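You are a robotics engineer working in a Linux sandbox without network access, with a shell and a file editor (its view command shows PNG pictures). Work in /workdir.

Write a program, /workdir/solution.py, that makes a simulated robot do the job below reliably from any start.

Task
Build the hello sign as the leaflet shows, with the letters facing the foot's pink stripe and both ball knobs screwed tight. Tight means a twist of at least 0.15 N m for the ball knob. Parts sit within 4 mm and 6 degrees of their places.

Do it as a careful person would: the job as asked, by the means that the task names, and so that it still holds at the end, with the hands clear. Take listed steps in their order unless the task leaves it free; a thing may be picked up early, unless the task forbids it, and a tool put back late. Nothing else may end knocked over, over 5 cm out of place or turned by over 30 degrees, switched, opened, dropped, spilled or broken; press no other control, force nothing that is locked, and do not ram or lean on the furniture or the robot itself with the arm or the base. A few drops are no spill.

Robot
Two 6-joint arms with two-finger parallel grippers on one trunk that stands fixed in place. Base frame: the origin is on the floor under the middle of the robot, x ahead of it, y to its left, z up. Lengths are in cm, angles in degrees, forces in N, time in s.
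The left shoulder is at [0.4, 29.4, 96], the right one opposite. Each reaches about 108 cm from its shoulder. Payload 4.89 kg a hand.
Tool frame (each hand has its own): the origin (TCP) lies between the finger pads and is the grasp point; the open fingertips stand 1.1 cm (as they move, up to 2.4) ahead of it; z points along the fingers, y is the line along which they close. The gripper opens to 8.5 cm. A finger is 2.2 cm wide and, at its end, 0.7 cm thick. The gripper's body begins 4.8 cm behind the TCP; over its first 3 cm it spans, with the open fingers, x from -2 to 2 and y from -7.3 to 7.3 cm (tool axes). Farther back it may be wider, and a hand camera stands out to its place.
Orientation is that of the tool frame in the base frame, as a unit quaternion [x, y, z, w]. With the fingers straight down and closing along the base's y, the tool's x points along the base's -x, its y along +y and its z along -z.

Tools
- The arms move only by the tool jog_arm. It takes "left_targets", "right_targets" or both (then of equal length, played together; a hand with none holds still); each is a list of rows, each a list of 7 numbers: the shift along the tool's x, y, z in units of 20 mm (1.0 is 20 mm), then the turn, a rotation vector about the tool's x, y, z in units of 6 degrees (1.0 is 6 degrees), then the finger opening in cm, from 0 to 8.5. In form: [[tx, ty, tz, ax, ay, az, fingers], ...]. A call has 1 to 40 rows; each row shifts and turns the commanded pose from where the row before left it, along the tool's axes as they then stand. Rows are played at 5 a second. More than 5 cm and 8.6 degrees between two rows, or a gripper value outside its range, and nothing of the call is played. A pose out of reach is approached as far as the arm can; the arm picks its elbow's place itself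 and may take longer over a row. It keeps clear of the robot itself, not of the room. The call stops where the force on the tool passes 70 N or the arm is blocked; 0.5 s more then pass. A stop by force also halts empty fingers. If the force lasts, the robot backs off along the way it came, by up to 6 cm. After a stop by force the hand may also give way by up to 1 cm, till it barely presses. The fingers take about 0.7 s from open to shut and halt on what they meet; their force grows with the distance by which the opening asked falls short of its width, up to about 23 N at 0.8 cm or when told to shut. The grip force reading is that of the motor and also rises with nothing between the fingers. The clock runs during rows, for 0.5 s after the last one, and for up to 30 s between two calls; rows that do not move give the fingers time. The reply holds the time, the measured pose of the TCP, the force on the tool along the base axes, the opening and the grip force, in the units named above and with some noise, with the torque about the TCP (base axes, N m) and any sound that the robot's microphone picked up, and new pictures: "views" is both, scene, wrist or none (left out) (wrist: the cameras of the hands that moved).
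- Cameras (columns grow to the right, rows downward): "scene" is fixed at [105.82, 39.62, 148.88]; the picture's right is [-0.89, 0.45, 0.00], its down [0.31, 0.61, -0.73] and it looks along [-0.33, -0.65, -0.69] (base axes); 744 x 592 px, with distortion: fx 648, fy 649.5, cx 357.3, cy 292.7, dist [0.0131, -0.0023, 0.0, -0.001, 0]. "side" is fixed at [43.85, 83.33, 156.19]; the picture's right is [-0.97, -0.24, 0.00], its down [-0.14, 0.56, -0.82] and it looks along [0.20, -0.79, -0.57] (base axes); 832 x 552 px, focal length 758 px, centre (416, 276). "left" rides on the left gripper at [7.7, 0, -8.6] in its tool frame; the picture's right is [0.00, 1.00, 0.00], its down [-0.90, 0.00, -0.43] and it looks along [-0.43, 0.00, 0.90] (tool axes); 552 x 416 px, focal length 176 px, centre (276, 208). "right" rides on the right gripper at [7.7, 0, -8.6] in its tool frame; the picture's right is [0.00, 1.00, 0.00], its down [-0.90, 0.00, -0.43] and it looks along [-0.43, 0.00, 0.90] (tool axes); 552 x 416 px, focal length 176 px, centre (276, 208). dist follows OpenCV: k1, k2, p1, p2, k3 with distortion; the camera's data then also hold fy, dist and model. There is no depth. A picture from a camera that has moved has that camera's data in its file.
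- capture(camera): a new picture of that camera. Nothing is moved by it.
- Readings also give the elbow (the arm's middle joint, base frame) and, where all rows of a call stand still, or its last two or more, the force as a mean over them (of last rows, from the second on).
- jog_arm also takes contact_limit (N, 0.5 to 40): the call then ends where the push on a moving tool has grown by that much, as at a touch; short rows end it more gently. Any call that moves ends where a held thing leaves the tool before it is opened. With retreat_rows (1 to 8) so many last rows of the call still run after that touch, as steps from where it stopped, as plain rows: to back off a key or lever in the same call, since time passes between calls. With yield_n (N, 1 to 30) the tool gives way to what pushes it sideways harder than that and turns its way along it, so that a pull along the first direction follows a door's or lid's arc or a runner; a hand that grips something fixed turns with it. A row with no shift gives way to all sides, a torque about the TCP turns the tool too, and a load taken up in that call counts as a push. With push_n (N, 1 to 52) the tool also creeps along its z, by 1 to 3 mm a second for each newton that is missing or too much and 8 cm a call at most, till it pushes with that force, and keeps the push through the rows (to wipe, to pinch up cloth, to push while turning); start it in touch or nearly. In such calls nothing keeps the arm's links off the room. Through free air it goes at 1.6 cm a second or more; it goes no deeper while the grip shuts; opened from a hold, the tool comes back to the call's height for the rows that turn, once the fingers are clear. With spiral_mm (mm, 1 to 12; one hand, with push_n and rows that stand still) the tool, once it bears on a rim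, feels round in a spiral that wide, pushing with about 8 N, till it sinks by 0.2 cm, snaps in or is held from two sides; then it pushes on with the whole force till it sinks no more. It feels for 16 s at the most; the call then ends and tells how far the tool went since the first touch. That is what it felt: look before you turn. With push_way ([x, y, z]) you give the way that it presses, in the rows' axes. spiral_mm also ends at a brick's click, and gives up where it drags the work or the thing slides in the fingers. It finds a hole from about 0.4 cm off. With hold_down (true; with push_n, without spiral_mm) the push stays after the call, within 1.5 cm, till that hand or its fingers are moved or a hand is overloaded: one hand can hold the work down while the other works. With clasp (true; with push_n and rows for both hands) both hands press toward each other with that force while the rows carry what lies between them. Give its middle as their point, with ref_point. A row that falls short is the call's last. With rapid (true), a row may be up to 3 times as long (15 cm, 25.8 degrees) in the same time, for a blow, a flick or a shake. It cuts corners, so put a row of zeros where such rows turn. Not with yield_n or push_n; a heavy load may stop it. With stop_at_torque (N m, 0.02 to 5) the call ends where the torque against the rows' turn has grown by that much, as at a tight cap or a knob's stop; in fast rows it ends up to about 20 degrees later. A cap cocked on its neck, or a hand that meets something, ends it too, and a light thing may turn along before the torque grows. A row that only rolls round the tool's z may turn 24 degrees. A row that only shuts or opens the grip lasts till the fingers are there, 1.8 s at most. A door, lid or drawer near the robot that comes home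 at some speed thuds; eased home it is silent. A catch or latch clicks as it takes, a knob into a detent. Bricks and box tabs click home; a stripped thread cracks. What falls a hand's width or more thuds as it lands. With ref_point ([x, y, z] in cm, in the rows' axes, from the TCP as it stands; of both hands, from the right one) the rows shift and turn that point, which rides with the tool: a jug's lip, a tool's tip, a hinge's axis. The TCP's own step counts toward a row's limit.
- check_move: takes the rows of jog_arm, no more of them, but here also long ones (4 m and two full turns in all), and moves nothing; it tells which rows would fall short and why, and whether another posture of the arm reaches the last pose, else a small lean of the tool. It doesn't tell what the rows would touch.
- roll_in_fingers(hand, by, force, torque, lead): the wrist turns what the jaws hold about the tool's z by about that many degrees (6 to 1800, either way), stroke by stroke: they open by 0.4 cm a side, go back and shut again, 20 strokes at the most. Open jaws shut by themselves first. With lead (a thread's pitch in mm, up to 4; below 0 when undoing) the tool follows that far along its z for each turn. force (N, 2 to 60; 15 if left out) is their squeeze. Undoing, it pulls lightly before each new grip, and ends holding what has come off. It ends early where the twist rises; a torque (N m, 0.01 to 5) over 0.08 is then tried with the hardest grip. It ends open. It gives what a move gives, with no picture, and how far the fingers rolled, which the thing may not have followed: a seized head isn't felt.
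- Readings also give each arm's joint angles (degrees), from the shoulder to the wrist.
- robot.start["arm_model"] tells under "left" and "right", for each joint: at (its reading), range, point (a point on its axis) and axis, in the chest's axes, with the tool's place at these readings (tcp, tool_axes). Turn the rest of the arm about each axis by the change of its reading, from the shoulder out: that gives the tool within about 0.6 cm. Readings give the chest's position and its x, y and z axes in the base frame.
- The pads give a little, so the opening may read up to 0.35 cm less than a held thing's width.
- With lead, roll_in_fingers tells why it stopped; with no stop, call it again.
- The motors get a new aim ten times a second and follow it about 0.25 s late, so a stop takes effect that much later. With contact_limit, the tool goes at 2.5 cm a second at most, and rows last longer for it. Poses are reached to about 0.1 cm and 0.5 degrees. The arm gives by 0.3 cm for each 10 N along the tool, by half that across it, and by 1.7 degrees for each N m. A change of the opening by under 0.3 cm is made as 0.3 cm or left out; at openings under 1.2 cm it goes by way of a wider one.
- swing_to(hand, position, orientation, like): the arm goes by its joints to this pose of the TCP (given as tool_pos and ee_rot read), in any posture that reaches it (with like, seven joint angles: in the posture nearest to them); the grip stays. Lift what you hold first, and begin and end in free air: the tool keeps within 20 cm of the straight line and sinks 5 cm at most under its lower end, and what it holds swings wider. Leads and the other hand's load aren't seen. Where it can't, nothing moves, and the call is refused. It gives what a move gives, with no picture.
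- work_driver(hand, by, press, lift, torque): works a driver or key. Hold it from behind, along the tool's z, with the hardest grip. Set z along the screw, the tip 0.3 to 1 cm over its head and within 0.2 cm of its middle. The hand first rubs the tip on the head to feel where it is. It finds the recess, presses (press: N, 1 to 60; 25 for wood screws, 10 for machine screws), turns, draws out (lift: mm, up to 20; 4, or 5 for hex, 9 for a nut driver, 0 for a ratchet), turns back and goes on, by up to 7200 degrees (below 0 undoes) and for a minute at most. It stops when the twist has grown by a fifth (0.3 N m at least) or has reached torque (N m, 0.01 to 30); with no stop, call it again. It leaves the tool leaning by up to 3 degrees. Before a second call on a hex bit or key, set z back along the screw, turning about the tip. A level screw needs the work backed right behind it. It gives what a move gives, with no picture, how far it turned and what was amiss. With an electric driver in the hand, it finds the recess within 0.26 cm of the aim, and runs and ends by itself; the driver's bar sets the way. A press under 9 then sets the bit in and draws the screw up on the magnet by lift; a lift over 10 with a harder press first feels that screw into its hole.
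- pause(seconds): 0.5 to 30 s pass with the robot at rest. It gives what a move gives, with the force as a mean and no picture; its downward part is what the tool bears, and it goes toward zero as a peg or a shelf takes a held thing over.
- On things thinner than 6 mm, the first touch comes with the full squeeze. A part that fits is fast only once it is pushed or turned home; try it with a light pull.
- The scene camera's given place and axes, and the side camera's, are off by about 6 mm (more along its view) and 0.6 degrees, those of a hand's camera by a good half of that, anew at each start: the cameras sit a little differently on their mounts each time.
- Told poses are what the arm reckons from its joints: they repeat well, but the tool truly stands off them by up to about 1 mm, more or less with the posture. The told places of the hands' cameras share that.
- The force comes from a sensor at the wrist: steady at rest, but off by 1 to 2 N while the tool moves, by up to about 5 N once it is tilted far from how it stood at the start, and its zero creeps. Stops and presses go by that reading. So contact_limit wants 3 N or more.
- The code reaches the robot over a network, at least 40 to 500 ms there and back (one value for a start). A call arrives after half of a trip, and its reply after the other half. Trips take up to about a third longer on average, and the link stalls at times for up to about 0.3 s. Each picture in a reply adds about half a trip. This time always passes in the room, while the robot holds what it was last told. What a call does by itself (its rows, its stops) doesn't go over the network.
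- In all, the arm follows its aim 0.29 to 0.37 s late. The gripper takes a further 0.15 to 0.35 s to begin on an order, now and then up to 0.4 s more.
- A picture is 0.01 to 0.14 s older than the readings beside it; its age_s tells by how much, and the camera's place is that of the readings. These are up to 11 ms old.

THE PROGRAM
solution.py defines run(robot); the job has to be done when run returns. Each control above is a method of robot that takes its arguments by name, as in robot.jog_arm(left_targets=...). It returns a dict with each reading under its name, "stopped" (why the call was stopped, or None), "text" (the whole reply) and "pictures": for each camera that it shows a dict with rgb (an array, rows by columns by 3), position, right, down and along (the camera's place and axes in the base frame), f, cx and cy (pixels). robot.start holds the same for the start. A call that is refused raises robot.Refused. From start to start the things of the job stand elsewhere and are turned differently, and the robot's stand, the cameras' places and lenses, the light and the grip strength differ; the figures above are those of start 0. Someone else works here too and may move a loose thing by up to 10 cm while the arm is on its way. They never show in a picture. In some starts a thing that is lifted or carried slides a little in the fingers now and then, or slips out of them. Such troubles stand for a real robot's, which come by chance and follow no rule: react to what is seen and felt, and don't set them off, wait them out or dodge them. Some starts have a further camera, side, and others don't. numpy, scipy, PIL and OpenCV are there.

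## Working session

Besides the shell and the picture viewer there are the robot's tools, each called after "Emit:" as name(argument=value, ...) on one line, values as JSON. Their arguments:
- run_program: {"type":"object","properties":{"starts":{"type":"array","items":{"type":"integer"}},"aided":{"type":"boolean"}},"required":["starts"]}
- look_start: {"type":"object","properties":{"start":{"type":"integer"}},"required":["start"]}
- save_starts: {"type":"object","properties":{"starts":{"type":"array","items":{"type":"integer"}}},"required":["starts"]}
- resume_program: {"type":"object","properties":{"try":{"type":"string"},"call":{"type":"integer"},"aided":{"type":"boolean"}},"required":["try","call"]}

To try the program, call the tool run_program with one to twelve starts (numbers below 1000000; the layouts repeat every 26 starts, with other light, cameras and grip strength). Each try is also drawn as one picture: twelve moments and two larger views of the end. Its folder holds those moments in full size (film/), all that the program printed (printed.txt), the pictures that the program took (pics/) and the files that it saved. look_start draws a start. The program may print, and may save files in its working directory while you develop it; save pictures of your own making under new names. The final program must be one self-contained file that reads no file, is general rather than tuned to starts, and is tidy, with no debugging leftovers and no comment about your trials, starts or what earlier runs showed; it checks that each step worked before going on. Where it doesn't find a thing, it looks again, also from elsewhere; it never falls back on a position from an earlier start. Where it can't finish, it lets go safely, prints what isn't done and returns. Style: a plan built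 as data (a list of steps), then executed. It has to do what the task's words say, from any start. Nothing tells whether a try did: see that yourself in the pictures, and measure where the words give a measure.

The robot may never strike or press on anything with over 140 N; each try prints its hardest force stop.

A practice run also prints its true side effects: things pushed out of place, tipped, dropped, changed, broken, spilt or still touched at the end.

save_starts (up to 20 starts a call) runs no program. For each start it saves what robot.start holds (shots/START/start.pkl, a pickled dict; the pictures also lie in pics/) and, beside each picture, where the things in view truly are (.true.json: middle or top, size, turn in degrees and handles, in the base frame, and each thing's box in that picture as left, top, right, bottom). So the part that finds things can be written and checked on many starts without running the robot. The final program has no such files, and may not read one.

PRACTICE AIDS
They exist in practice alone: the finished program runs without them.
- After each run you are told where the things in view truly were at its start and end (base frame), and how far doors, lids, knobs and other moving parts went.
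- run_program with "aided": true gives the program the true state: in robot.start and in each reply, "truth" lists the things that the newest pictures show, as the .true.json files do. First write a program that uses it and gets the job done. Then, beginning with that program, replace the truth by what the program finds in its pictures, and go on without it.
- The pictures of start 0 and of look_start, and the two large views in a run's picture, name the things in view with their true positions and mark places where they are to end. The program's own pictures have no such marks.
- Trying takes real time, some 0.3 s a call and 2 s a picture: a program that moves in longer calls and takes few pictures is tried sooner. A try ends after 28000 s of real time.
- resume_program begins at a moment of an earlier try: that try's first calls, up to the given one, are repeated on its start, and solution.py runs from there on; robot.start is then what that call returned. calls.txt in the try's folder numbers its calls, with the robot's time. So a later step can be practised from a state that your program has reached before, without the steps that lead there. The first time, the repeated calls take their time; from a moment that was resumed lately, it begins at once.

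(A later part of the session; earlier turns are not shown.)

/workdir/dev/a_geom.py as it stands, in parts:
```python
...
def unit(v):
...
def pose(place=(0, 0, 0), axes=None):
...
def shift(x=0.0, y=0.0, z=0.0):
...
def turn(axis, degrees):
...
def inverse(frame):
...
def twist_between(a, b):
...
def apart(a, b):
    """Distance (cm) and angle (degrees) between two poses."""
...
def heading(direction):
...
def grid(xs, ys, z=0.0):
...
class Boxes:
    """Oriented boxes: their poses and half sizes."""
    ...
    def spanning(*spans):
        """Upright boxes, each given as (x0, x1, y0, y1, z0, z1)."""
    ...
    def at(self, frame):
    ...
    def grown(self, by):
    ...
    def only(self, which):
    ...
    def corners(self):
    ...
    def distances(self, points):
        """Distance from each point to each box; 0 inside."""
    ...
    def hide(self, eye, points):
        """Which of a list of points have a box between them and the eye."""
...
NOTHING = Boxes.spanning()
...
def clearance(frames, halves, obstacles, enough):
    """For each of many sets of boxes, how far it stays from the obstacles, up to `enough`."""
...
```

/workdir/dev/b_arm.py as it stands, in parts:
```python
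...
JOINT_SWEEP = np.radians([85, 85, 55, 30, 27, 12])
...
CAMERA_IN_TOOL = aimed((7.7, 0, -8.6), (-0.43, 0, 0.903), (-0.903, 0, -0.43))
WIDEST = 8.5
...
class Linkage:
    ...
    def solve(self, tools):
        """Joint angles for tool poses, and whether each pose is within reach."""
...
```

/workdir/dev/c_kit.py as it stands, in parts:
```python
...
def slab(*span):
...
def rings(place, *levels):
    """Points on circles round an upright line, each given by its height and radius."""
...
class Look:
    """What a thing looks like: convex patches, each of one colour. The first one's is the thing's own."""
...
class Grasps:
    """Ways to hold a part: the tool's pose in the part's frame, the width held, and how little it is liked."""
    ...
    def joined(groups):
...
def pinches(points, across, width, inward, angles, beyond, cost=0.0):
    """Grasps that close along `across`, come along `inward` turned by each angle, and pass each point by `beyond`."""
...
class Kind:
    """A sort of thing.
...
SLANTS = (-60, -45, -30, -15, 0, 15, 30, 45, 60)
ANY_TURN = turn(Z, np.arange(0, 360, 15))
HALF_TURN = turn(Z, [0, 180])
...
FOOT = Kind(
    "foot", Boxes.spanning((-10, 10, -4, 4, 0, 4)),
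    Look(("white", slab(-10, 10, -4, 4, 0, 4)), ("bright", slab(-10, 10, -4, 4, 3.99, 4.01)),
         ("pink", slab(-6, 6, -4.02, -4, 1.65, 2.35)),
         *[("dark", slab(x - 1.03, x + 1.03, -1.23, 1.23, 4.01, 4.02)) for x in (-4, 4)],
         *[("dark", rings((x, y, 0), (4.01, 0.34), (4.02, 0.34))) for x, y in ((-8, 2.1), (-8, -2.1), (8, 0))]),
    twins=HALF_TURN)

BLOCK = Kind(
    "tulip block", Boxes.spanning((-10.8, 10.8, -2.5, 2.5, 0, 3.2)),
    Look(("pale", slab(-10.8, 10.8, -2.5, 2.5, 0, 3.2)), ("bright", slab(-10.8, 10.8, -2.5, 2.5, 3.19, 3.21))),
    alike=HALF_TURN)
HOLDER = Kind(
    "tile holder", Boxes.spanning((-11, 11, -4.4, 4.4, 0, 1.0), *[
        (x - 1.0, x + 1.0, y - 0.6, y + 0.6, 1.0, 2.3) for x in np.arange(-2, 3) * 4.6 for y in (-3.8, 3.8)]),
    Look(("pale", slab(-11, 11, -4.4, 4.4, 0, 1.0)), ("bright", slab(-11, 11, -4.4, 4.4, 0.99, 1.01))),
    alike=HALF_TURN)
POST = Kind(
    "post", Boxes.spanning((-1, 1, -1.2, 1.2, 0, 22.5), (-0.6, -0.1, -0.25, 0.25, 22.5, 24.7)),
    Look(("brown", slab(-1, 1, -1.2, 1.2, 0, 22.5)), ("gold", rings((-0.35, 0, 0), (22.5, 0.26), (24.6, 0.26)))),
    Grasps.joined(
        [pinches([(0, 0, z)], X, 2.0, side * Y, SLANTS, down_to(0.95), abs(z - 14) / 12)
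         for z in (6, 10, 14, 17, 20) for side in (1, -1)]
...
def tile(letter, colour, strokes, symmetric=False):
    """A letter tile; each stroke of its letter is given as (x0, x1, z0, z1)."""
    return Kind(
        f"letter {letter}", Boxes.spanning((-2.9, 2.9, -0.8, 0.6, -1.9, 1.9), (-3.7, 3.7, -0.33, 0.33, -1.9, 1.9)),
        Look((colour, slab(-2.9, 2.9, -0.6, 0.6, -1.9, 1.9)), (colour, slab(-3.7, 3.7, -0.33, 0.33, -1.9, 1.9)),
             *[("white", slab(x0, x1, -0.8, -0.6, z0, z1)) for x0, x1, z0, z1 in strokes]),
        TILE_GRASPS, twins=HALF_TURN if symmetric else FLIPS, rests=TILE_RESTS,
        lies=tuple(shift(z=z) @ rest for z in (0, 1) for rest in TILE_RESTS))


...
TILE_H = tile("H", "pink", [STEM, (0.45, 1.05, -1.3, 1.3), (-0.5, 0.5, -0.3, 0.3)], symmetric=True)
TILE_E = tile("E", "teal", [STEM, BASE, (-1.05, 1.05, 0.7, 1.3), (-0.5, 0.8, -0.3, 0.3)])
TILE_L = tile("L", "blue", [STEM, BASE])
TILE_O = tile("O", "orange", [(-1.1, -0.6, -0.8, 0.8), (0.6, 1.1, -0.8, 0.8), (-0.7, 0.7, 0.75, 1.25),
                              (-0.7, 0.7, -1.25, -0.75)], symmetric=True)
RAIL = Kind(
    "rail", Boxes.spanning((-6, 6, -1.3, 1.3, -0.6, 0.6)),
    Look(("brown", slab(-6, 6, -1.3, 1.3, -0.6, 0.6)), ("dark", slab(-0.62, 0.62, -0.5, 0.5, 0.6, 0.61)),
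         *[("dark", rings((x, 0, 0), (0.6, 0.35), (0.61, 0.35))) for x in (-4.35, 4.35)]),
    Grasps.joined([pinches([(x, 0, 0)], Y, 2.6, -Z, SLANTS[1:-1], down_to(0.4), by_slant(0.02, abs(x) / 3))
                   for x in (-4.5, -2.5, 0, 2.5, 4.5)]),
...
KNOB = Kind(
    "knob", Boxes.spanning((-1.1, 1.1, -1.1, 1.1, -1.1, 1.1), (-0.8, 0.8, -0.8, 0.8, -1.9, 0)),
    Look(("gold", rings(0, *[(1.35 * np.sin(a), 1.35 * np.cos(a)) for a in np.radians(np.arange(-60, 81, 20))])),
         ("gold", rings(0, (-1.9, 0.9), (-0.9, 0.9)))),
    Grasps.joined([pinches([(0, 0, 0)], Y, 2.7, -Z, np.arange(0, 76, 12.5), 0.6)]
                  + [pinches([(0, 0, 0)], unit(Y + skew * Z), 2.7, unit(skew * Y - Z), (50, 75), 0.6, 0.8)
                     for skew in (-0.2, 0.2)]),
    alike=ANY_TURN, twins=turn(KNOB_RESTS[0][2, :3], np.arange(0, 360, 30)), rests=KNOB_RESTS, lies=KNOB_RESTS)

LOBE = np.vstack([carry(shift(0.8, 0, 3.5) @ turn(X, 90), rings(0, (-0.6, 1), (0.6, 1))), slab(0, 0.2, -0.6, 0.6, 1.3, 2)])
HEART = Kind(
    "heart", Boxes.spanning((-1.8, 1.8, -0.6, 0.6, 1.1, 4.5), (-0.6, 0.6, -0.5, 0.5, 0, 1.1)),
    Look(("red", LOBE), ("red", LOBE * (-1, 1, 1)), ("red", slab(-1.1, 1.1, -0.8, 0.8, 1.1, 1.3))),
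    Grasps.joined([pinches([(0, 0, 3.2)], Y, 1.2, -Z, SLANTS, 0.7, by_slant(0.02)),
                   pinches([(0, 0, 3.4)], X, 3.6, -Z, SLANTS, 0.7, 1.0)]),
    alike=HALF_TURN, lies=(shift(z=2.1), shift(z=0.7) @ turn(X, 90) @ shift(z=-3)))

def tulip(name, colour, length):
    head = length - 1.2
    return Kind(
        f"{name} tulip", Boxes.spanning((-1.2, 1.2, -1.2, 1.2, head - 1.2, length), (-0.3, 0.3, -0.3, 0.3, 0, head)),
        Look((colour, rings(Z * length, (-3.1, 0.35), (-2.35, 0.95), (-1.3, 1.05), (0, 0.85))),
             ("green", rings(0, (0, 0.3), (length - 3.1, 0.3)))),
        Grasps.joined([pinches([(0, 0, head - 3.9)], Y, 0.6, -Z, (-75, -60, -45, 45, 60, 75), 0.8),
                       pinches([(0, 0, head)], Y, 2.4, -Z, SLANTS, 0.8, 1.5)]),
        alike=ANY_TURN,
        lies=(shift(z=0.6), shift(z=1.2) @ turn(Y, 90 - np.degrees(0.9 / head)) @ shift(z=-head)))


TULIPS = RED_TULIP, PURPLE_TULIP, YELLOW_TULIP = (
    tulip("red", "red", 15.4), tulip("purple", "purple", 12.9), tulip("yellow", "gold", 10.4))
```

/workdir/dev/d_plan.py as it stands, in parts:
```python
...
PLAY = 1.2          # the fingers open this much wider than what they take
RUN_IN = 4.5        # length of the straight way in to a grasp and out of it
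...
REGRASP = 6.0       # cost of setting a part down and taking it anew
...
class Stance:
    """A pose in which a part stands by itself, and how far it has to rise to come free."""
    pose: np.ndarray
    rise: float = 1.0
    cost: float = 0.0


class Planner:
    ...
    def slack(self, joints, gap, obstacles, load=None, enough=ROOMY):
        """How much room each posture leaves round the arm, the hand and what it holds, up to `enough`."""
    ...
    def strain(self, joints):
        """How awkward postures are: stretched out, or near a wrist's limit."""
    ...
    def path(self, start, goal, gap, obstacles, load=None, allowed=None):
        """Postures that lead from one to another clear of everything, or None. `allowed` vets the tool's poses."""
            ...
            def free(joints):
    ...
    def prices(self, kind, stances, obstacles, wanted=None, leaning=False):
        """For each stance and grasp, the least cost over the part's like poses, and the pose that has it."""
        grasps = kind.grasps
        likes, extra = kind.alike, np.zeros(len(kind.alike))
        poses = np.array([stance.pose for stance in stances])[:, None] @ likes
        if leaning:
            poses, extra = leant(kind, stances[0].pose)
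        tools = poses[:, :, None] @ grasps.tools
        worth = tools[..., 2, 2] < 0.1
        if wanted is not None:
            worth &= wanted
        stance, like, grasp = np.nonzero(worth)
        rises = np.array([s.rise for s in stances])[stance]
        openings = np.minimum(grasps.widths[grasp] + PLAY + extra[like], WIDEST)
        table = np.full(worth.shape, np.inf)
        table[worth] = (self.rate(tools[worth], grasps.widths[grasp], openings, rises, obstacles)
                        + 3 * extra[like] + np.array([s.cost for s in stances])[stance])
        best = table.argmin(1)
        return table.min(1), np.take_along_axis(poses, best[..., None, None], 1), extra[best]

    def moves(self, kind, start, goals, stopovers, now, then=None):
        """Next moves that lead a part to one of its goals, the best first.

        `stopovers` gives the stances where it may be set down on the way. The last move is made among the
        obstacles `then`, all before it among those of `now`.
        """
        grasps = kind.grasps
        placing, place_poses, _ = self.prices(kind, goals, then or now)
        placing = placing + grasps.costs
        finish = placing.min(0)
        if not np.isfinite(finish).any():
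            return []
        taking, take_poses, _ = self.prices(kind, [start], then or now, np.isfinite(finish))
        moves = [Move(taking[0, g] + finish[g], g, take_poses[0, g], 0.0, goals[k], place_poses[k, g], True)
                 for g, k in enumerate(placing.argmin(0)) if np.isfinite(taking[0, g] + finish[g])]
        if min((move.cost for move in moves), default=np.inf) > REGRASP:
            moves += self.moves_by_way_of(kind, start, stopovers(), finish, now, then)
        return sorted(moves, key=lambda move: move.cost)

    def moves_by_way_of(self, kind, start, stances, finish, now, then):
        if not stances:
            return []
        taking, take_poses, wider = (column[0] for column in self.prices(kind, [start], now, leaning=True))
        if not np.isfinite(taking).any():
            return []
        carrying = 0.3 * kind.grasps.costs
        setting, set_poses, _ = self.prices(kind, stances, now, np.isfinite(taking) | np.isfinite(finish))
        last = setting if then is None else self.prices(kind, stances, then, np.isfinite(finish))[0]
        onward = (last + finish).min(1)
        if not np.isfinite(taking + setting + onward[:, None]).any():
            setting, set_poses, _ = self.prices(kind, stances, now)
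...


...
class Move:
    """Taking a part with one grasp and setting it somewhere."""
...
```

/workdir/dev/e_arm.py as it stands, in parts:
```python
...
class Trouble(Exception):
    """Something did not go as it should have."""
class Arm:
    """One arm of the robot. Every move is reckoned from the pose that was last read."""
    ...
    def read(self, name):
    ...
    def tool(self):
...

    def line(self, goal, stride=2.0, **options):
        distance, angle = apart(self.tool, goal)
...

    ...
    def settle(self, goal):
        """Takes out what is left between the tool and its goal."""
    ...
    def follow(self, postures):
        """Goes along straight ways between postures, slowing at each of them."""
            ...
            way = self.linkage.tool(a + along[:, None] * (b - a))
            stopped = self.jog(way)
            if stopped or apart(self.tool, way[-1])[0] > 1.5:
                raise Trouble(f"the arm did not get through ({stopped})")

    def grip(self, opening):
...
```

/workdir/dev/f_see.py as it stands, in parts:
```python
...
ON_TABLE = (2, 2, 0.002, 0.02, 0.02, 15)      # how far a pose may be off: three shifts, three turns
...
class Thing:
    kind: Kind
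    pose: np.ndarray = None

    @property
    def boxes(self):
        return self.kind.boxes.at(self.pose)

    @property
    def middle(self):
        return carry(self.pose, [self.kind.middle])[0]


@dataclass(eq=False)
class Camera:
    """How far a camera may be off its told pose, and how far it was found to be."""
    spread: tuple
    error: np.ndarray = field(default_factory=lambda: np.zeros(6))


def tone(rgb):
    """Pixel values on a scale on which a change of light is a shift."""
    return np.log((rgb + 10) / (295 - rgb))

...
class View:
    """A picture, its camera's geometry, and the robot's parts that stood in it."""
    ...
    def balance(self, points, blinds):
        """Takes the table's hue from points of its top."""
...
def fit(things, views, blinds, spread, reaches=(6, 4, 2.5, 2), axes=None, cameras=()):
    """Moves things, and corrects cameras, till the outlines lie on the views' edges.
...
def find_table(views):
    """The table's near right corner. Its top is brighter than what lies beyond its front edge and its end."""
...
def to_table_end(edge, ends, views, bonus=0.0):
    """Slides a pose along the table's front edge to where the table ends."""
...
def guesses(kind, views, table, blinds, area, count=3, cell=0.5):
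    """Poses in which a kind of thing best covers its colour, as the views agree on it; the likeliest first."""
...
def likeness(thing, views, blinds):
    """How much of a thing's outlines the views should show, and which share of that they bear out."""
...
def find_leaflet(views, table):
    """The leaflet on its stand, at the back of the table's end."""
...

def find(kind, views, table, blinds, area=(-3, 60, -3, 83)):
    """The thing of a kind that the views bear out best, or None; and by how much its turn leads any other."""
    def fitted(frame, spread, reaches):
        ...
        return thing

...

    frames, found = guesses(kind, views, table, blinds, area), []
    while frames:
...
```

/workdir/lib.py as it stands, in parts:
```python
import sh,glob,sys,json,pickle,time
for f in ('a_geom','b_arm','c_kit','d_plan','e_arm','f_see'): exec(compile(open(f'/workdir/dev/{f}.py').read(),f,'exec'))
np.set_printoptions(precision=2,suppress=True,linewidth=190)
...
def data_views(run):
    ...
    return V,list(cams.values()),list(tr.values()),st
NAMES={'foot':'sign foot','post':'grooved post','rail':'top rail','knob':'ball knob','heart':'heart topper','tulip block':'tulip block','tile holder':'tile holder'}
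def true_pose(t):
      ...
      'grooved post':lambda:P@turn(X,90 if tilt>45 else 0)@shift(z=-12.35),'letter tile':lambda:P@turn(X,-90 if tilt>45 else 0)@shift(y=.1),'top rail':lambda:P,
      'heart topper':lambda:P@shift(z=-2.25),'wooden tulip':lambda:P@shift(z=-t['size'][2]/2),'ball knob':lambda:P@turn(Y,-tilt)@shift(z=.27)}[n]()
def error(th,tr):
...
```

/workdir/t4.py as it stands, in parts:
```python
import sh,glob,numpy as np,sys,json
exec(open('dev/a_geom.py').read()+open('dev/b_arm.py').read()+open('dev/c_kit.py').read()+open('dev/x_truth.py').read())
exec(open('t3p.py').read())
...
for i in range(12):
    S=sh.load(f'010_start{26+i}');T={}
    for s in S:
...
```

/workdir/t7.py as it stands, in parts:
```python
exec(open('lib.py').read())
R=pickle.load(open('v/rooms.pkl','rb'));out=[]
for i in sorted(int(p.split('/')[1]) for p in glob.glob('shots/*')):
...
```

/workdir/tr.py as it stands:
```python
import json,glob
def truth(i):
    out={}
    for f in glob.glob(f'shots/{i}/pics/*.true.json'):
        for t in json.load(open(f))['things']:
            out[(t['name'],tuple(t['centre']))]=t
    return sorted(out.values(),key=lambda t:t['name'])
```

```bash
cd /workdir && python3 - <<'E'
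def sub(f,a,b,n=1):
    s=open(f).read();assert a in s,(f,a);open(f,'w').write(s.replace(a,b,n))
f='dev/d_plan.py'
sub(f,'''    """A pose in which a part stands by itself, and how far it has to rise to come free."""
    pose: np.ndarray
    rise: float = 1.0
    cost: float = 0.0
''','''    """A pose in which a part stands by itself, how far it has to rise to come free, and how far the hand may slant."""
    pose: np.ndarray
    rise: float = 1.0
    cost: float = 0.0
    slant: float = 80.0
''')
sub(f,'''        worth = tools[..., 2, 2] < 0.1
''','''        worth = -tools[..., 2, 2] > np.cos(np.radians(stances[0].slant))
''')
s=open(f).read();i=s.index('    def moves(self');j=s.index('    def moves_by_way_of')
s=s[:i]+'''    def moves(self, kind, start, goals, stopovers, now, then=None):
        """Next moves that lead a part to one of its goals among the obstacles of `now`, the best first.

        `stopovers` gives the stances where it may be set down on the way. With `then`, the part only goes to a
        stopover for now, and the last move is to be made among those obstacles.
        """
        placing, place_poses, _ = self.prices(kind, goals, then or now)
        placing = placing + kind.grasps.costs
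        finish, moves = placing.min(0), []
        if not np.isfinite(finish).any():
            return []
        if then is None:
            taking, take_poses, _ = self.prices(kind, [start], now, np.isfinite(finish))
            moves = [Move(taking[0, g] + finish[g], g, take_poses[0, g], 0.0, goals[k], place_poses[k, g], True)
                     for g, k in enumerate(placing.argmin(0)) if np.isfinite(taking[0, g] + finish[g])]
        if kind.rests and min((move.cost for move in moves), default=np.inf) > REGRASP:
            moves += self.moves_by_way_of(kind, start, stopovers(), finish, now, then)
        return sorted(moves, key=lambda move: move.cost)

'''+s[j:]
open(f,'w').write(s)
f='dev/c_kit.py'
sub(f,'''rings((x, y, 0), (4.01, 0.34), (4.02, 0.34))) for x, y in ((-8, 2.1), (-8, -2.1), (8, 0))]),
    twins=HALF_TURN)''','''rings((x, y, 0), (4.01, 0.34), (4.02, 0.34))) for x, y in ((-8, 2.1), (-8, -2.1), (8, 0))]),
    Grasps.joined([pinches([(x, 0, 2.6)], Y, 8.0, -Z, SLANTS[1:-1], 0.8, abs(x)) for x in (-1.5, 0, 1.5)]),
    twins=HALF_TURN)''')
sub(f,'''    Look(("brown", slab(-1, 1, -1.2, 1.2, 0, 22.5)), ("gold", rings((-0.35, 0, 0), (22.5, 0.26), (24.6, 0.26)))),''',
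'''    Look(("brown", slab(-1, 1, -1.2, 1.2, 0, 22.5)), ("gold", rings((-0.35, 0, 0), (22.5, 0.26), (24.6, 0.26))),
         ("dark", slab(1, 1.01, -0.4, 0.4, 0, 22.5))),''')
sub(f,'''    alike=HALF_TURN, lies=(shift(z=2.1), shift(z=0.7) @ turn(X, 90) @ shift(z=-3)))''',
'''    alike=HALF_TURN, rests=(FLAT_HEART,), lies=(shift(z=2.1), FLAT_HEART))''')
sub(f,'HEART = Kind(','FLAT_HEART = shift(z=0.7) @ turn(X, 90) @ shift(z=-3)\nHEART = Kind(')
sub(f,'''    head = length - 1.2
''','''    head = length - 1.2
    lying = shift(z=1.2) @ turn(Y, 90 - np.degrees(0.9 / head)) @ shift(z=-head)
''')
sub(f,'''        alike=ANY_TURN,
        lies=(shift(z=0.6), shift(z=1.2) @ turn(Y, 90 - np.degrees(0.9 / head)) @ shift(z=-head)))''','''        alike=ANY_TURN, rests=(lying,), lies=(shift(z=0.6), lying))''')
sub(f,'''pinches([(0, 0, head)], Y, 2.4, -Z, SLANTS, 0.8, 1.5)''','''pinches([(0, 0, head)], Y, 2.4, -Z, SLANTS, 0.8, 1.5),
                       pinches([(0, 0, head)], Y, 2.4, -Z, (45, 60), 0.2, 2.0)''')
f='dev/f_see.py'
sub(f,'''    kind: Kind
    pose: np.ndarray = None
''','''    kind: Kind
    pose: np.ndarray = None
    sure: bool = False      # it is plain how it lies
    seated: bool = False    # it has been built in
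''')
sub(f,'''def find(kind, views, table, blinds, area=(-3, 60, -3, 83)):
    """The thing of a kind that the views bear out best, or None; and by how much its turn leads any other."""''','''def find(kind, views, table, blinds, hints=(), area=(-3, 60, -3, 83)):
    """The thing of a kind that the views bear out best, or None; and by how much its turn leads any other."""''')
sub(f,'frames, found = guesses(kind, views, table, blinds, area), []','frames, found = [*hints, *guesses(kind, views, table, blinds, area)], []')
f='dev/e_arm.py'
s=open(f).read();i=s.index('    @property\n    def force');j=s.index('    def line(')
s=s[:i]+'''    @property
    def boxes(self):
        return self.linkage.boxes(self.joints, self.gap)

    def jog(self, poses, **options):
        """Goes through the poses. Tells whether a limit that was set ended it early; any other stop is trouble."""
        steps = [twist_between(a, b) for a, b in zip([self.tool, *poses], poses)]
        rows = [[*map(float, step[:3] / 2), *map(float, np.degrees(step[3:]) / 6), float(self.opening)]
                for step in steps]
        for first in range(0, len(rows), 40):
            self.reading = self.robot.jog_arm(**{f"{self.side}_targets": rows[first:first + 40]}, views="none", **options)
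            stopped = self.reading["stopped"]
            if stopped and "as much as was asked" in stopped:
                return True
            if stopped:
                raise Trouble(stopped)
        return False

'''+s[j:]
s=s.replace('''            stopped = self.jog(way)
            if stopped or apart(self.tool, way[-1])[0] > 1.5:
                raise Trouble(f"the arm did not get through ({stopped})")''','''            self.jog(way)
            if apart(self.tool, way[-1])[0] > 1.5:
                raise Trouble("the arm did not get through")''')
open(f,'w').write(s)
E
cat > dev/g_bench.py <<'E'


# ---------------------------------------------------------------- the bench

ROOM = Boxes.spanning(                  # in the table's frame:
    (-150, 100, -20, -1.3, -74, 120),   # the wall at its end,
    (62, 90, -20, 200, 0, 120),         # what lies behind it,
    (6, 34, 85, 160, 0, 8),             # another kit
    (39, 62, 74, 120, 0, 28))           # and that kit's leaflet
UNSURVEYED = Boxes.spanning((-150, 100, -20, 7, -74, 120), (-2, 62, -20, 200, 0, 17), (36, 62, -20, 200, 0, 28))


class Bench:
    """What is known of the table and of the things on it."""

    def __init__(self, table):
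        self.table, self.things = table, []
        self.unknown, self.idle_arm = UNSURVEYED, NOTHING

    def place(self, x, y, z=0.0):
        return carry(self.table.pose, [(x, y, z)])[0]

    def of(self, kind):
        return [thing for thing in self.things if thing.kind is kind]

    def loose(self):
        """The parts that are still to be built in."""
        return [thing for thing in self.things if thing.kind in PARTS and not thing.seated]

    def blinds(self, *without):
        """All that stands on the table or round it."""
        return Boxes.joined([ROOM.at(self.table.pose), *(thing.boxes for thing in self.things if thing not in without)])

    def obstacles(self, *without):
        return Boxes.joined([self.table.boxes, self.unknown.at(self.table.pose), self.idle_arm, self.blinds(*without)])

    def stance(self, part):
        """Where a part is, and how far it has to rise to come free of what is round it."""
        rises, boxes = np.arange(1.0, 26, 0.5), part.boxes
        room = clearance(shift(z=rises)[:, None] @ boxes.frames, boxes.halves, self.blinds(part), 1)
        return Stance(part.pose, rises[(room > 0.4).argmax()])

    def stopovers(self, kind, others, base, count=10):
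        """Stances on the roomiest free places of the table top that are within easy reach of an arm's base."""
        places = grid(np.arange(9.0, 38, 2), np.arange(12.0, 80, 2)).reshape(-1, 3)
        middles = carry(self.table.pose, places)
        worth = (np.minimum(others.distances(middles + 2 * Z).min(1), 8) - 0.3 * np.maximum(20 - places[:, 1], 0)
                 - 0.3 * np.maximum(14 - places[:, 0], 0) - 0.4 * np.maximum(np.linalg.norm(middles - base, axis=1) - 84, 0))
        poses = []
        for _ in range(count):
            place = places[worth.argmax()]
            worth[np.linalg.norm(places - place, axis=1) < 5] = -np.inf
            for rest in kind.rests:
                round_and_upright = len(kind.alike) > 2 and rest[2, 2] > 0.9
                poses += list(pose(place) @ turn(Z, np.arange(0, 1 if round_and_upright else 360, 30)) @ rest)
        poses = np.array(poses)
        poses = self.table.pose @ poses[carry(poses, kind.boxes.corners())[..., 0].min(1) > 5]
        room = clearance(poses[:, None] @ kind.boxes.frames, kind.boxes.halves, others, 3)
        return [Stance(frame, cost=0.2 * (3 - gap)) for frame, gap in zip(poses, room) if gap > 1.2]


class Mover:
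    """Moves an arm, and what it holds, clear of what is on the bench."""

    def __init__(self, arm, bench):
        self.arm, self.bench, self.planner = arm, bench, Planner(arm.linkage)
        self.part = self.hold = self.width = None   # what the fingers hold, its pose in the tool's frame, its width

    def go(self, joints):
        """Goes to a posture if there is a free way. A part is carried above the table only."""
        load = allowed = None
        if self.part:
            load, to_table = self.part.kind.boxes.at(self.hold), inverse(self.bench.table.pose)
            edge = min((to_table @ self.arm.linkage.tool([self.arm.joints, joints]))[:, 0, 3].min() - 1, 7)
            allowed = lambda tools: (to_table @ tools)[:, 0, 3] > edge
        way = self.planner.path(self.arm.joints, joints, self.arm.gap, self.bench.obstacles(self.part), load, allowed)
        if way is not None:
            self.arm.follow(way)
        return way is not None

    def travel(self, tool):
        joints, reached = self.arm.linkage.solve(tool)
        return reached and self.go(joints)

    def park(self):
        """Folds the arm back, as far from the middle of the work as the room lets it."""
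        postures = np.array([(swing, -40, 120, 80, 90, self.arm.joints[5]) for swing in range(-30, 61, 10)], float)
        room = self.planner.slack(postures, self.arm.gap, self.bench.obstacles(), enough=5)
        away = np.linalg.norm(self.arm.linkage.tool(postures)[:, :3, 3] - self.bench.place(*WORK_MIDDLE), axis=1)
        return any(self.go(postures[n]) for n in np.argsort(-10 * room - np.minimum(away, 70))[:3])

    def take(self, part, tool, width):
        """Goes straight in with open fingers and shuts them on a part."""
        if self.arm.line(tool, contact_limit=8):
            raise Trouble(f"the fingers met something on the way to the {part.kind.name}")
        self.arm.settle(tool)
        self.part, self.hold, self.width = part, inverse(tool) @ part.pose, width
        self.arm.grip(0)
        if abs(self.arm.gap - width) > 0.25:
            self.release()
            raise Trouble(f"the {part.kind.name} is not in the fingers as it should be")

    def check_hold(self):
        if self.arm.gap < self.width - 0.35:
            raise Trouble(f"the {self.part.kind.name} has left the fingers")

    def tool_for(self, part_pose):
        return part_pose @ inverse(self.hold)

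    def lift(self, height):
        self.arm.line(shift(z=height) @ self.arm.tool)

    def lower(self, part_pose, stride, limit):
        """Brings the held part straight to a pose, or till it touches. Tells by how much it stays above that pose."""
        goal = self.tool_for(part_pose)
        self.arm.line(goal, stride, contact_limit=limit)
        return self.arm.tool[2, 3] - goal[2, 3]

    def set_down(self, part_pose):
        short = self.lower(shift(z=-0.2) @ part_pose, 0.3, 3.5)
        self.check_hold()
        if short > 0.9:
            raise Trouble(f"something is in the way under the {self.part.kind.name}")
        self.part.pose = part_pose
        self.release()

    def release(self):
        """Opens the fingers and draws them back."""
        self.arm.grip(min(self.width + PLAY, WIDEST))
        self.part = None
        self.arm.line(self.arm.tool @ shift(z=-RUN_IN))
E
cat > dev/h_eyes.py <<'E'


# ---------------------------------------------------------------- looking

SURVEY = [(18, 42), (12, 22), (28, 22), (30, 44), (28, 64), (10, 64), (8, 42), (10, 12), (20, 36)]
NEAR, FAR = 16.0, 30.0      # distances of the hand's camera
PLAIN = 14.0                # by this much one way of lying has to lead all others


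def camera_for(name):
    return Camera((0.6, 0.6, 1.0, 0.6, 0.6, 0.6) if name == "scene" else (0.4, 0.4, 0.5, 0.4, 0.4, 0.4))


def first_views(robot, arms):
    boxes = Boxes.joined(arm.boxes for arm in arms)
    return [View(robot.start["pictures"][name], camera_for(name), boxes) for name in ("scene", "left", "right")]


class Eyes:
    """Keeps the bench up to date through the scene camera and the working hand's camera."""

    def __init__(self, mover):
        self.mover, self.arm, self.bench = mover, mover.arm, mover.bench
        self.cameras = {name: camera_for(name) for name in (self.arm.side, "scene")}
        self.views = []     # the views since anything was last moved
        self.random = np.random.default_rng(2)

    def capture(self, name=None):
        name = name or self.arm.side
        picture = self.arm.robot.capture(camera=name)["pictures"][name]
        view = View(picture, self.cameras[name], Boxes.joined([self.arm.boxes, self.bench.idle_arm]))
        view.balance(carry(self.bench.table.pose, grid(np.arange(2.0, 38), np.arange(4.0, 82))), self.bench.blinds())
        self.views.append(view)
        return view

    def viewpoints(self, mark, distance, blinds, count=2000):
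        """Postures that show a place, first those that show it from a side from which it has not been seen."""
        draw, outward = self.random.uniform, unit((mark - self.arm.linkage.base) * (1, 1, 0))
        cameras = (turn(np.cross(outward, Z), draw(-10, 45, count)) @ turn(outward, draw(-25, 25, count))
                   @ turn(Z, draw(0, 360, count)) @ turn(X, 180) @ CAMERA_IN_TOOL)
        rays = unit(np.stack([draw(-0.6, 0.6, count), draw(-0.55, 0.05, count), np.ones(count)], 1))
        sights, ranges = -np.einsum("nij,nj->ni", cameras[:, :3, :3], rays), distance * draw(0.95, 1.6, count)
        cameras[:, :3, 3] = mark + ranges[:, None] * sights
        joints, reached = self.arm.linkage.solve(cameras @ inverse(CAMERA_IN_TOOL))
        fine = reached & (sights[:, 2] > 0.45) & ~blinds.hide(mark, cameras[:, :3, 3])
        novelty = np.ones(count)
        for frame in (view.frame for view in self.views):
            if np.linalg.norm(frame[:3, 3] - mark) < 1.7 * distance:
                changes = np.hstack([sights - unit(frame[:3, 3] - mark), 0.3 * (cameras[:, :3, 0] - frame[:3, 0])])
                novelty = np.minimum(novelty, np.linalg.norm(changes, axis=1))
        worth = (novelty - 1.2 * ranges / distance - 1.5 * (sights[:, 2] - 0.72) ** 2 - 0.2 * self.mover.planner.strain(joints)
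                 - np.linalg.norm((joints - self.arm.joints) * JOINT_SWEEP, axis=1) / 400)
        joints = joints[fine][np.argsort(-worth[fine])]
        return joints[self.mover.planner.slack(joints, self.arm.gap, self.bench.obstacles(), enough=2.5) > 2.4] \
            if len(joints) else joints

    def look(self, mark, distance, thing=None):
        """Takes a picture of a place from a new side."""
        if self.arm.gap < 4:
            self.arm.opening = min(self.arm.opening, 4)
        for farther in (1, 1.6):
            if any(self.mover.go(joints) for joints in self.viewpoints(mark, farther * distance, self.bench.blinds(thing))[:4]):
                break
        return self.capture()

    def survey(self):
        """Looks over the whole table, finds every thing, and works out how far the cameras are off."""
        bench = self.bench
        for number, place in enumerate(SURVEY):
            self.look(bench.place(*place), FAR)
            if number % 4 == 0:
                self.capture("scene")
        bench.table.pose = to_table_end(bench.table.pose, np.arange(-14, 10, 0.5), self.views)
        bench.things.append(find_leaflet(self.views, bench.table.pose))
        for kind in (FOOT, *TULIPS, BLOCK, HOLDER, HEART, TILE_H, TILE_E, TILE_L, TILE_L, TILE_O, POST, POST, RAIL, KNOB, KNOB):
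            thing = Thing(kind)
            self.search(thing)
            bench.things.append(thing)
            if kind is FOOT:
                self.calibrate((8, 6, 4, 3, 2, 2))
        self.calibrate((3, 2, 2))
        bench.unknown = NOTHING

    def calibrate(self, reaches):
        fit([self.bench.table, *self.bench.things], self.views, self.bench.blinds, ON_TABLE, reaches,
            cameras=list(self.cameras.values()))

    def spot(self, thing):
        """Looks for a thing in the views at hand, and tells whether it is in them."""
        hints = [] if thing.pose is None else [thing.pose]
        found, lead = find(thing.kind, self.views, self.bench.table.pose, self.bench.blinds(thing), hints)
        if found:
            thing.pose, thing.sure = found.pose, lead > PLAIN
        return bool(found)

    def search(self, thing):
        """Looks at further places of the table till a thing is found."""
        for place in SURVEY:
            if len(self.views) > 1 and self.spot(thing):
                return
            self.look(self.bench.place(*place), FAR)
            self.capture("scene")
        raise Trouble(f"the {thing.kind.name} is nowhere to be seen")

    def examine(self, thing):
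        """Looks at a thing from near, and from further sides, till it is plain where and how it lies."""
        for _ in range(4):
            self.look(thing.middle, NEAR, thing)
            if len(self.views) < 2:
                self.capture("scene")
            believed = thing.middle
            self.search(thing)
            if thing.sure and np.linalg.norm(thing.middle - believed) < 4:
                break
        thing.sure = True

    def refit(self, thing, views, spread, axes=None):
        """Corrects a thing's pose by a little. Tells whether the views bear it out, or None if they hardly show it."""
        blinds, moved = self.bench.blinds(thing), Thing(thing.kind, thing.pose)
        fit([moved], views, lambda _: blinds, spread, axes=axes)
        expected, share = likeness(moved, views, blinds)
        if expected < 12:
            return None
        if share > 0.3:
            thing.pose = moved.pose
        return share > 0.3

    def confirm(self, part, spread):
        """Tells whether a part is where it is believed to be, looking from further sides if need be."""
        self.views = []
        for distance in (NEAR, NEAR, FAR):
            self.look(part.middle, distance, part)
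            if self.refit(part, self.views, spread):
                return True
        return False
E
cat > dev/i_build.py <<'E'


# ---------------------------------------------------------------- building

POST_TOP = 23.1             # above the table
HOPS = [radius * turn(Z, angle)[:3, 0] for radius, count in ((0, 1), (0.2, 6), (0.4, 12))
        for angle in 90 + np.arange(count) * (180 + 360 / count * (count // 2 % 2 == 0))]
IN_HAND = (0.25, 0.04, 0.25, 0.4, 3.0, 0.4)     # how far a held part may be off, in the tool's axes
IN_SOCKET = (0.02, 0.02, 0.002, 0.7, 0.7, 1.0)
SLIGHTLY = (0.3, 0.3, 0.002, 0.02, 0.02, 4.0)
SEATED = (0.2, 0.2, 0.4, 1.0, 1.0, 2.0)
TIGHT = 0.22                # N m


@dataclass
class Step:
    """One part going to its seat, which is given in the foot's frame, from `depth` above it."""
    title: str
    kind: Kind
    seat: np.ndarray
    depth: float

    @property
    def on_posts(self):
        return self.seat[2, 3] + self.depth > POST_TOP

    def goals(self, foot):
        """The stances in which the part may be let go. A tile slides down the rest of its grooves by itself."""
        return [Stance(foot @ shift(z=height) @ self.seat, self.depth - height + 1, 0.15 * height, 2 if self.kind is KNOB else 65)
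                for height in np.arange(0, max(self.depth - 3.8, 0.5))]


def make_plan(far):
    """The leaflet's steps. Of two posts or knobs, the one at the foot's far end (`far` is the sign of its x) is first."""
    ends = [("far", far), ("near", -far)]
    tiles = zip((TILE_O, TILE_L, TILE_L, TILE_E, TILE_H), 5.9 + 3.8 * np.arange(5))
    holes = [(YELLOW_TULIP, -8, -2.1), (RED_TULIP, -8, 2.1), (PURPLE_TULIP, 8, 0)]
    return [
        *[Step(f"{name} post", POST, shift(4 * end, 0, 0.6) @ turn(Z, 90 + 90 * end), 3.4) for name, end in ends],
        *[Step(kind.name, kind, shift(z=z), POST_TOP + 1.9 - z) for kind, z in tiles],
        Step("top rail", RAIL, shift(z=23.7), 2.2),
        *[Step(f"{name} knob", KNOB, shift(4.35 * end, 0, 26.2), 1.0) for name, end in ends],
        Step("heart", HEART, shift(z=23.2), 1.1),
        *[Step(kind.name, kind, shift(x, y, 0.6), 3.4) for kind, x, y in holes]]


class Builder:
    """Carries out steps with one arm; the other one waits out of the way."""

    def __init__(self, robot):
        arms = [Arm(robot, side) for side in ("left", "right")]
        self.bench = Bench(find_table(first_views(robot, arms)))
        middle = self.bench.place(*WORK_MIDDLE)
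        self.arm, self.other_arm = sorted(arms, key=lambda arm: np.linalg.norm(arm.linkage.base - middle))
        self.mover = Mover(self.arm, self.bench)
        self.planner, self.eyes = self.mover.planner, Eyes(self.mover)
        self.steps = []     # those that are still to be done

    @property
    def foot(self):
        return self.bench.of(FOOT)[0]

    # ---- getting ready

    def survey(self):
        self.bench.idle_arm = self.arm.boxes
        Mover(self.other_arm, self.bench).park()
        self.bench.idle_arm = self.other_arm.boxes
        self.eyes.survey()
        for thing in [self.foot, *self.bench.loose()]:
            if not thing.sure:
                self.eyes.examine(thing)

    def far_end(self):
        return np.sign(self.foot.pose[:3, 0] @ (self.foot.middle - self.arm.linkage.base))

    def future(self, step, foot):
        """The obstacles as they will be at a step, leaving out the parts that are loose now."""
        built = [s.kind.boxes.at(foot @ s.seat) for s in itertools.takewhile(lambda s: s is not step, self.steps)]
        return Boxes.joined([self.bench.obstacles(self.foot, *self.bench.loose()), FOOT.boxes.at(foot), *built])

    def within_reach(self, step, foot):
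        return np.isfinite(self.planner.prices(step.kind, step.goals(foot), self.future(step, foot).grown(0.1))[0]).any()

    def set_foot(self):
        """Leaves the foot where it is if the hand gets at all its seats there, else moves it as little as will do."""
        foot = self.foot
        hardest = sorted(self.steps, key=lambda step: self.within_reach(step, foot.pose))
        if self.within_reach(hardest[0], foot.pose):
            return
        changes = [(x, y, angle) for x in range(-4, 5) for y in range(-4, 5) for angle in (0, -10, 10, -20, 20)
                   if 0 < np.hypot(x, y) <= 4]
        poses = np.array([shift(x, y) @ foot.pose @ turn(Z, angle) for x, y, angle in changes])
        rooms = [clearance(poses[:, None] @ FOOT.boxes.frames, FOOT.boxes.halves, self.bench.blinds(foot, *without), 1) > 0.5
                 for without in ([], self.bench.loose())]
        costs = np.linalg.norm(np.array(changes) * (1, 1, 0.1), axis=1) + 3 * ~rooms[0]
        for frame in poses[rooms[1]][np.argsort(costs[rooms[1]])]:
            outward = 0.7 * unit((frame[:3, 3] - self.arm.linkage.base) * (1, 1, 0))
            if all(self.within_reach(step, pose(outward) @ frame) for step in hardest):
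                self.persist(self.move_foot, frame)
                return

    def move_foot(self, frame):
        there = FOOT.boxes.at(frame)
        for part in self.bench.loose():
            if clearance(there.frames[None], there.halves, part.boxes, 1)[0] < 0.5:
                self.put_aside(part, [self.foot])
        self.mover.set_down(self.bring(self.foot, lambda: [Stance(frame)]).target)
        self.eyes.examine(self.foot)

    def lay_out(self):
        """Moves the parts that the growing sign would cut off to where they can be taken in their turn."""
        for part in self.bench.loose():
            step = self.step_of(part)
            if not self.moves(part, step.goals(self.foot.pose), self.future(step, self.foot.pose)):
                self.persist(self.put_aside, part)

    # ---- moving parts

    def step_of(self, part):
        return [step for step in self.steps if step.kind is part.kind][-1]

    def moves(self, part, goals, now, then=None, keep_off=()):
        def stopovers():
            others = [self.bench.blinds(part), *(thing.boxes.grown(5) for thing in keep_off)]
            return self.bench.stopovers(part.kind, Boxes.joined(others), self.arm.linkage.base)

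        return self.planner.moves(part.kind, self.bench.stance(part), goals, stopovers, now, then)

    def put_aside(self, part, keep_off=()):
        """Sets a part down on a free place, from which it can be taken when its step comes."""
        step = self.step_of(part)
        later = [thing.boxes for thing in self.bench.loose() if thing is not part and thing not in keep_off]
        then = Boxes.joined([self.future(step, self.foot.pose), *later])
        self.mover.set_down(self.pick_up(part, lambda: step.goals(self.foot.pose), then, keep_off).target)

    def bring(self, part, goals):
        """Brings a part above one of its goals, setting it down and taking it anew where one grasp will not do."""
        for _ in range(5):
            move = self.pick_up(part, goals)
            if move.last:
                return move
            self.mover.set_down(move.target)
        raise Trouble(f"the {part.kind.name} does not come to lie so that it can be built in")

    def pick_up(self, part, goals, then=None, keep_off=()):
        """Takes a part and carries it above the place where it is to go next."""
        for _ in range(6):
            for thing in {self.foot: 0, part: 0}:
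                if not thing.sure:
                    self.eyes.examine(thing)
            moves = self.moves(part, goals(), self.bench.obstacles(part), then, keep_off)
            if not moves:
                self.clear_way(part, goals(), then, keep_off)
                continue
            move = next((move for move in moves[:6] if self.reach_for(part, move)), None)
            if move is None:
                raise Trouble(f"there is no free way to the {part.kind.name}")
            planned, believed = inverse(part.pose) @ move.source, part.pose
            self.check_bench(part)
            if part.sure and self.foot.sure and apart(part.pose, believed)[0] < 0.7:
                self.carry(part, move, part.pose @ planned)
                return move
        raise Trouble(f"the {part.kind.name} cannot be taken")

    def reach_for(self, part, move):
        grasps = part.kind.grasps
        self.arm.grip(min(grasps.widths[move.grasp] + PLAY + move.wider, WIDEST))
        return self.mover.travel(move.source @ grasps.tools[move.grasp] @ shift(z=-RUN_IN))

    def check_bench(self, part):
        """A last look before a grasp: corrects the part's pose, and notes what is no longer where it was."""
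        view = self.eyes.capture()
        for thing in {part: 0, self.foot: 0}:
            if self.eyes.refit(thing, [view], SLIGHTLY) is False:
                thing.sure, self.eyes.views = False, [view]

    def carry(self, part, move, source):
        grasps, rise = part.kind.grasps, self.bench.stance(part).rise
        self.eyes.views, part.pose, part.sure = [], source, False
        self.mover.take(part, source @ grasps.tools[move.grasp], grasps.widths[move.grasp])
        self.mover.lift(rise)
        if not self.mover.travel(self.mover.tool_for(shift(z=move.stance.rise) @ move.target)):
            self.mover.set_down(source)
            raise Trouble(f"there is no free way for the {part.kind.name}")

    def clear_way(self, part, goals, then, keep_off):
        """Puts aside one of the fewest neighbours that keep the hand from a part."""
        others = [thing for thing in self.bench.loose() if thing is not part and thing not in keep_off]
        near = sorted(others, key=lambda thing: thing.boxes.distances(part.boxes.frames[:, :3, 3]).min())[:5]
        for blockers in itertools.chain(*(itertools.combinations(near, count) for count in (1, 2, 3, 5))):
            if self.moves(part, goals, self.bench.obstacles(part, *blockers), then, keep_off):
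                return self.put_aside(blockers[0], [*keep_off, part])
        raise Trouble(f"the hand cannot get at the {part.kind.name}")

    # ---- building parts in

    def build_in(self, step):
        """Does a step, and sees that it has worked."""
        def cost(part):
            moves = self.moves(part, step.goals(self.foot.pose), self.bench.obstacles(part))
            return moves[0].cost if moves else np.inf

        parts = [part for part in self.bench.loose() if part.kind is step.kind]
        self.persist(self.seat, min(parts, key=cost) if len(parts) > 1 else parts[0], step)

    def seat(self, part, step):
        move = self.bring(part, lambda: step.goals(self.foot.pose))
        target = inverse(self.foot.pose) @ move.target
        self.enter(part, step, shift(z=move.stance.rise - 1) @ target)
        if step.kind is KNOB:
            self.screw()
        elif self.mover.lower(shift(z=-0.1) @ self.foot.pose @ target, 0.5, 6) > 0.4:
            raise Trouble(f"the {part.kind.name} does not go home")
        self.mover.check_hold()
        part.pose = self.foot.pose @ shift(z=step.seat[2, 3] - target[2, 3]) @ target
        self.mover.release()
        if not self.eyes.confirm(part, SEATED):
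            raise Trouble(f"the {part.kind.name} is not seen in its place")
        part.seated = True

    def post_tops(self):
        """The foot's frame, shifted and turned as the tops of the posts have it."""
        tops = np.array([(inverse(self.foot.pose) @ post.pose @ (0, 0, 22.5, 1))[:2] for post in self.bench.of(POST)])
        left, right = tops[tops[:, 0].argsort()]
        return self.foot.pose @ shift(*tops.mean(0)) @ turn(Z, heading(right - left))

    def sight(self, part, step):
        """Sees how the part sits in the fingers, and how that stands which is to take it."""
        views = [self.eyes.capture(), self.eyes.capture("scene")]
        self.eyes.views, tool = [], self.arm.tool
        part.pose = tool @ self.mover.hold
        self.eyes.refit(part, views, IN_HAND, tool)
        self.mover.hold = inverse(tool) @ part.pose
        if self.eyes.refit(self.foot, views, SLIGHTLY) is False:
            self.foot.sure = False
            raise Trouble("the foot is not where it was")
        for post in self.bench.of(POST) if step.on_posts else ():
            self.eyes.refit(post, views, IN_SOCKET, post.pose @ shift(z=1.7))

    def enter(self, part, step, mouth):
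        """Brings the part into the mouth of its seat: by sight, and where that is not enough by feel."""
        probe = min(0.55 * step.depth, 0.8)
        for hops in (HOPS[:3], HOPS):
            self.sight(part, step)
            frame = self.post_tops() if step.on_posts else self.foot.pose
            for hop in hops:
                aim = frame @ pose(hop) @ mouth
                self.arm.settle(self.mover.tool_for(shift(z=0.4) @ aim))
                short = self.mover.lower(shift(z=-probe) @ aim, 0.15, 3)
                self.mover.check_hold()
                if short < 0.55 * probe:
                    self.mover.hold = self.mover.hold @ inverse(mouth) @ pose(-hop) @ mouth
                    return
                self.mover.lift(probe - short + 0.5)
        raise Trouble(f"the {part.kind.name} does not find its way in")

    def screw(self):
        """Turns the knob that has caught its stud till it is tight."""
        for _ in range(6):
            self.arm.reading = self.arm.robot.roll_in_fingers(hand=self.arm.side, by=720, force=15, lead=1.0, torque=TIGHT)
            if "torque asked for" in (self.arm.reading["stopped"] or ""):
                return
        raise Trouble("the knob does not come tight")

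    # ---- when things go wrong

    def persist(self, action, *details):
        """Tries an action again after trouble, a few times."""
        for attempts_left in range(4, -1, -1):
            try:
                return action(*details)
            except Trouble as trouble:
                print("trouble:", trouble)
                self.recover()
                if not attempts_left:
                    raise

    def recover(self):
        raise SystemExit

    def withdraw(self):
        self.mover.park()


def run(robot):
    builder = Builder(robot)
    builder.survey()
    builder.steps = make_plan(builder.far_end())
    builder.set_foot()
    builder.lay_out()
    while builder.steps:
        builder.build_in(builder.steps[0])
        builder.steps.pop(0)
    builder.withdraw()
E
cat >> dev/c_kit.py <<'E'
PARTS = (POST, TILE_H, TILE_E, TILE_L, TILE_O, RAIL, KNOB, HEART, *TULIPS)
E
sed -i 's/^UNSURVEYED = /WORK_MIDDLE = (20, 40)\nUNSURVEYED = /' dev/g_bench.py
sed -i "s/'e_arm','f_see')/'e_arm','f_see','g_bench','h_eyes','i_build')/" lib.py
python3 - <<'E'
exec(open('/workdir/lib.py').read())
import os
from tr import truth
R=pickle.load(open('v/rooms.pkl','rb'));out={}
have=[int(x) for x in os.listdir('shots') if x.isdigit()]
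for i in range(26):
    tr={}
    for n in have:
        if n%26==i:
            for t in truth(n):tr[(t['name'],tuple(np.round(t['centre'],0)))]=t
    if i<12:
        for t in data_views(f'010_start{26+i}')[2]:tr[(t['name'],tuple(np.round(t['centre'],0)))]=t
    L=[]
    for t in tr.values():
        if not any(o['name']==t['name'] and np.linalg.norm(np.subtract(o['centre'],t['centre']))<1 for o in L):L.append(t)
    from collections import Counter
    c=Counter(t['name'] for t in L);want={'sign foot':1,'grooved post':2,'letter tile':5,'top rail':1,'ball knob':2,'heart topper':1,'wooden tulip':3,'tulip block':1,'tile holder':1,'leaflet':1}
    print(i,{k:c[k] for k in want if c[k]!=want[k]},[ (t['centre'],t['yaw']) for t in L if t['name']=='leaflet'][:1]);out[i]=L
pickle.dump(out,open('v/layouts_truth.pkl','wb'))
E
```

```text
0 {} [([110.2, -33.9, 87.3], -95.0)]
1 {} [([109.6, -36.5, 87.3], -84.0)]
2 {} [([106.4, -39.5, 87.3], -87.0)]
3 {} [([105.9, -44.6, 87.3], -89.0)]
4 {'leaflet': 0} []
5 {'leaflet': 0} []
6 {} [([106.3, -38.2, 87.3], -90.0)]
7 {} [([113.3, -43.0, 87.3], -92.0)]
8 {} [([116.3, -35.6, 87.3], -90.0)]
9 {} [([106.0, -37.1, 87.3], -88.0)]
10 {'leaflet': 0} []
11 {} [([106.4, -33.9, 87.3], -89.0)]
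12 {'leaflet': 0} []
13 {'leaflet': 0} []
14 {'leaflet': 0} []
15 {'tile holder': 0, 'leaflet': 0} []
16 {'tile holder': 0, 'leaflet': 0} []
17 {'tile holder': 0, 'leaflet': 0} []
18 {'tile holder': 0, 'leaflet': 0} []
19 {'tile holder': 0, 'leaflet': 0} []
20 {'leaflet': 0} []
21 {'tulip block': 0, 'leaflet': 0} []
22 {'tulip block': 0, 'leaflet': 0} []
23 {'leaflet': 0} []
24 {'tulip block': 0, 'leaflet': 0} []
25 {'leaflet': 0} []
```

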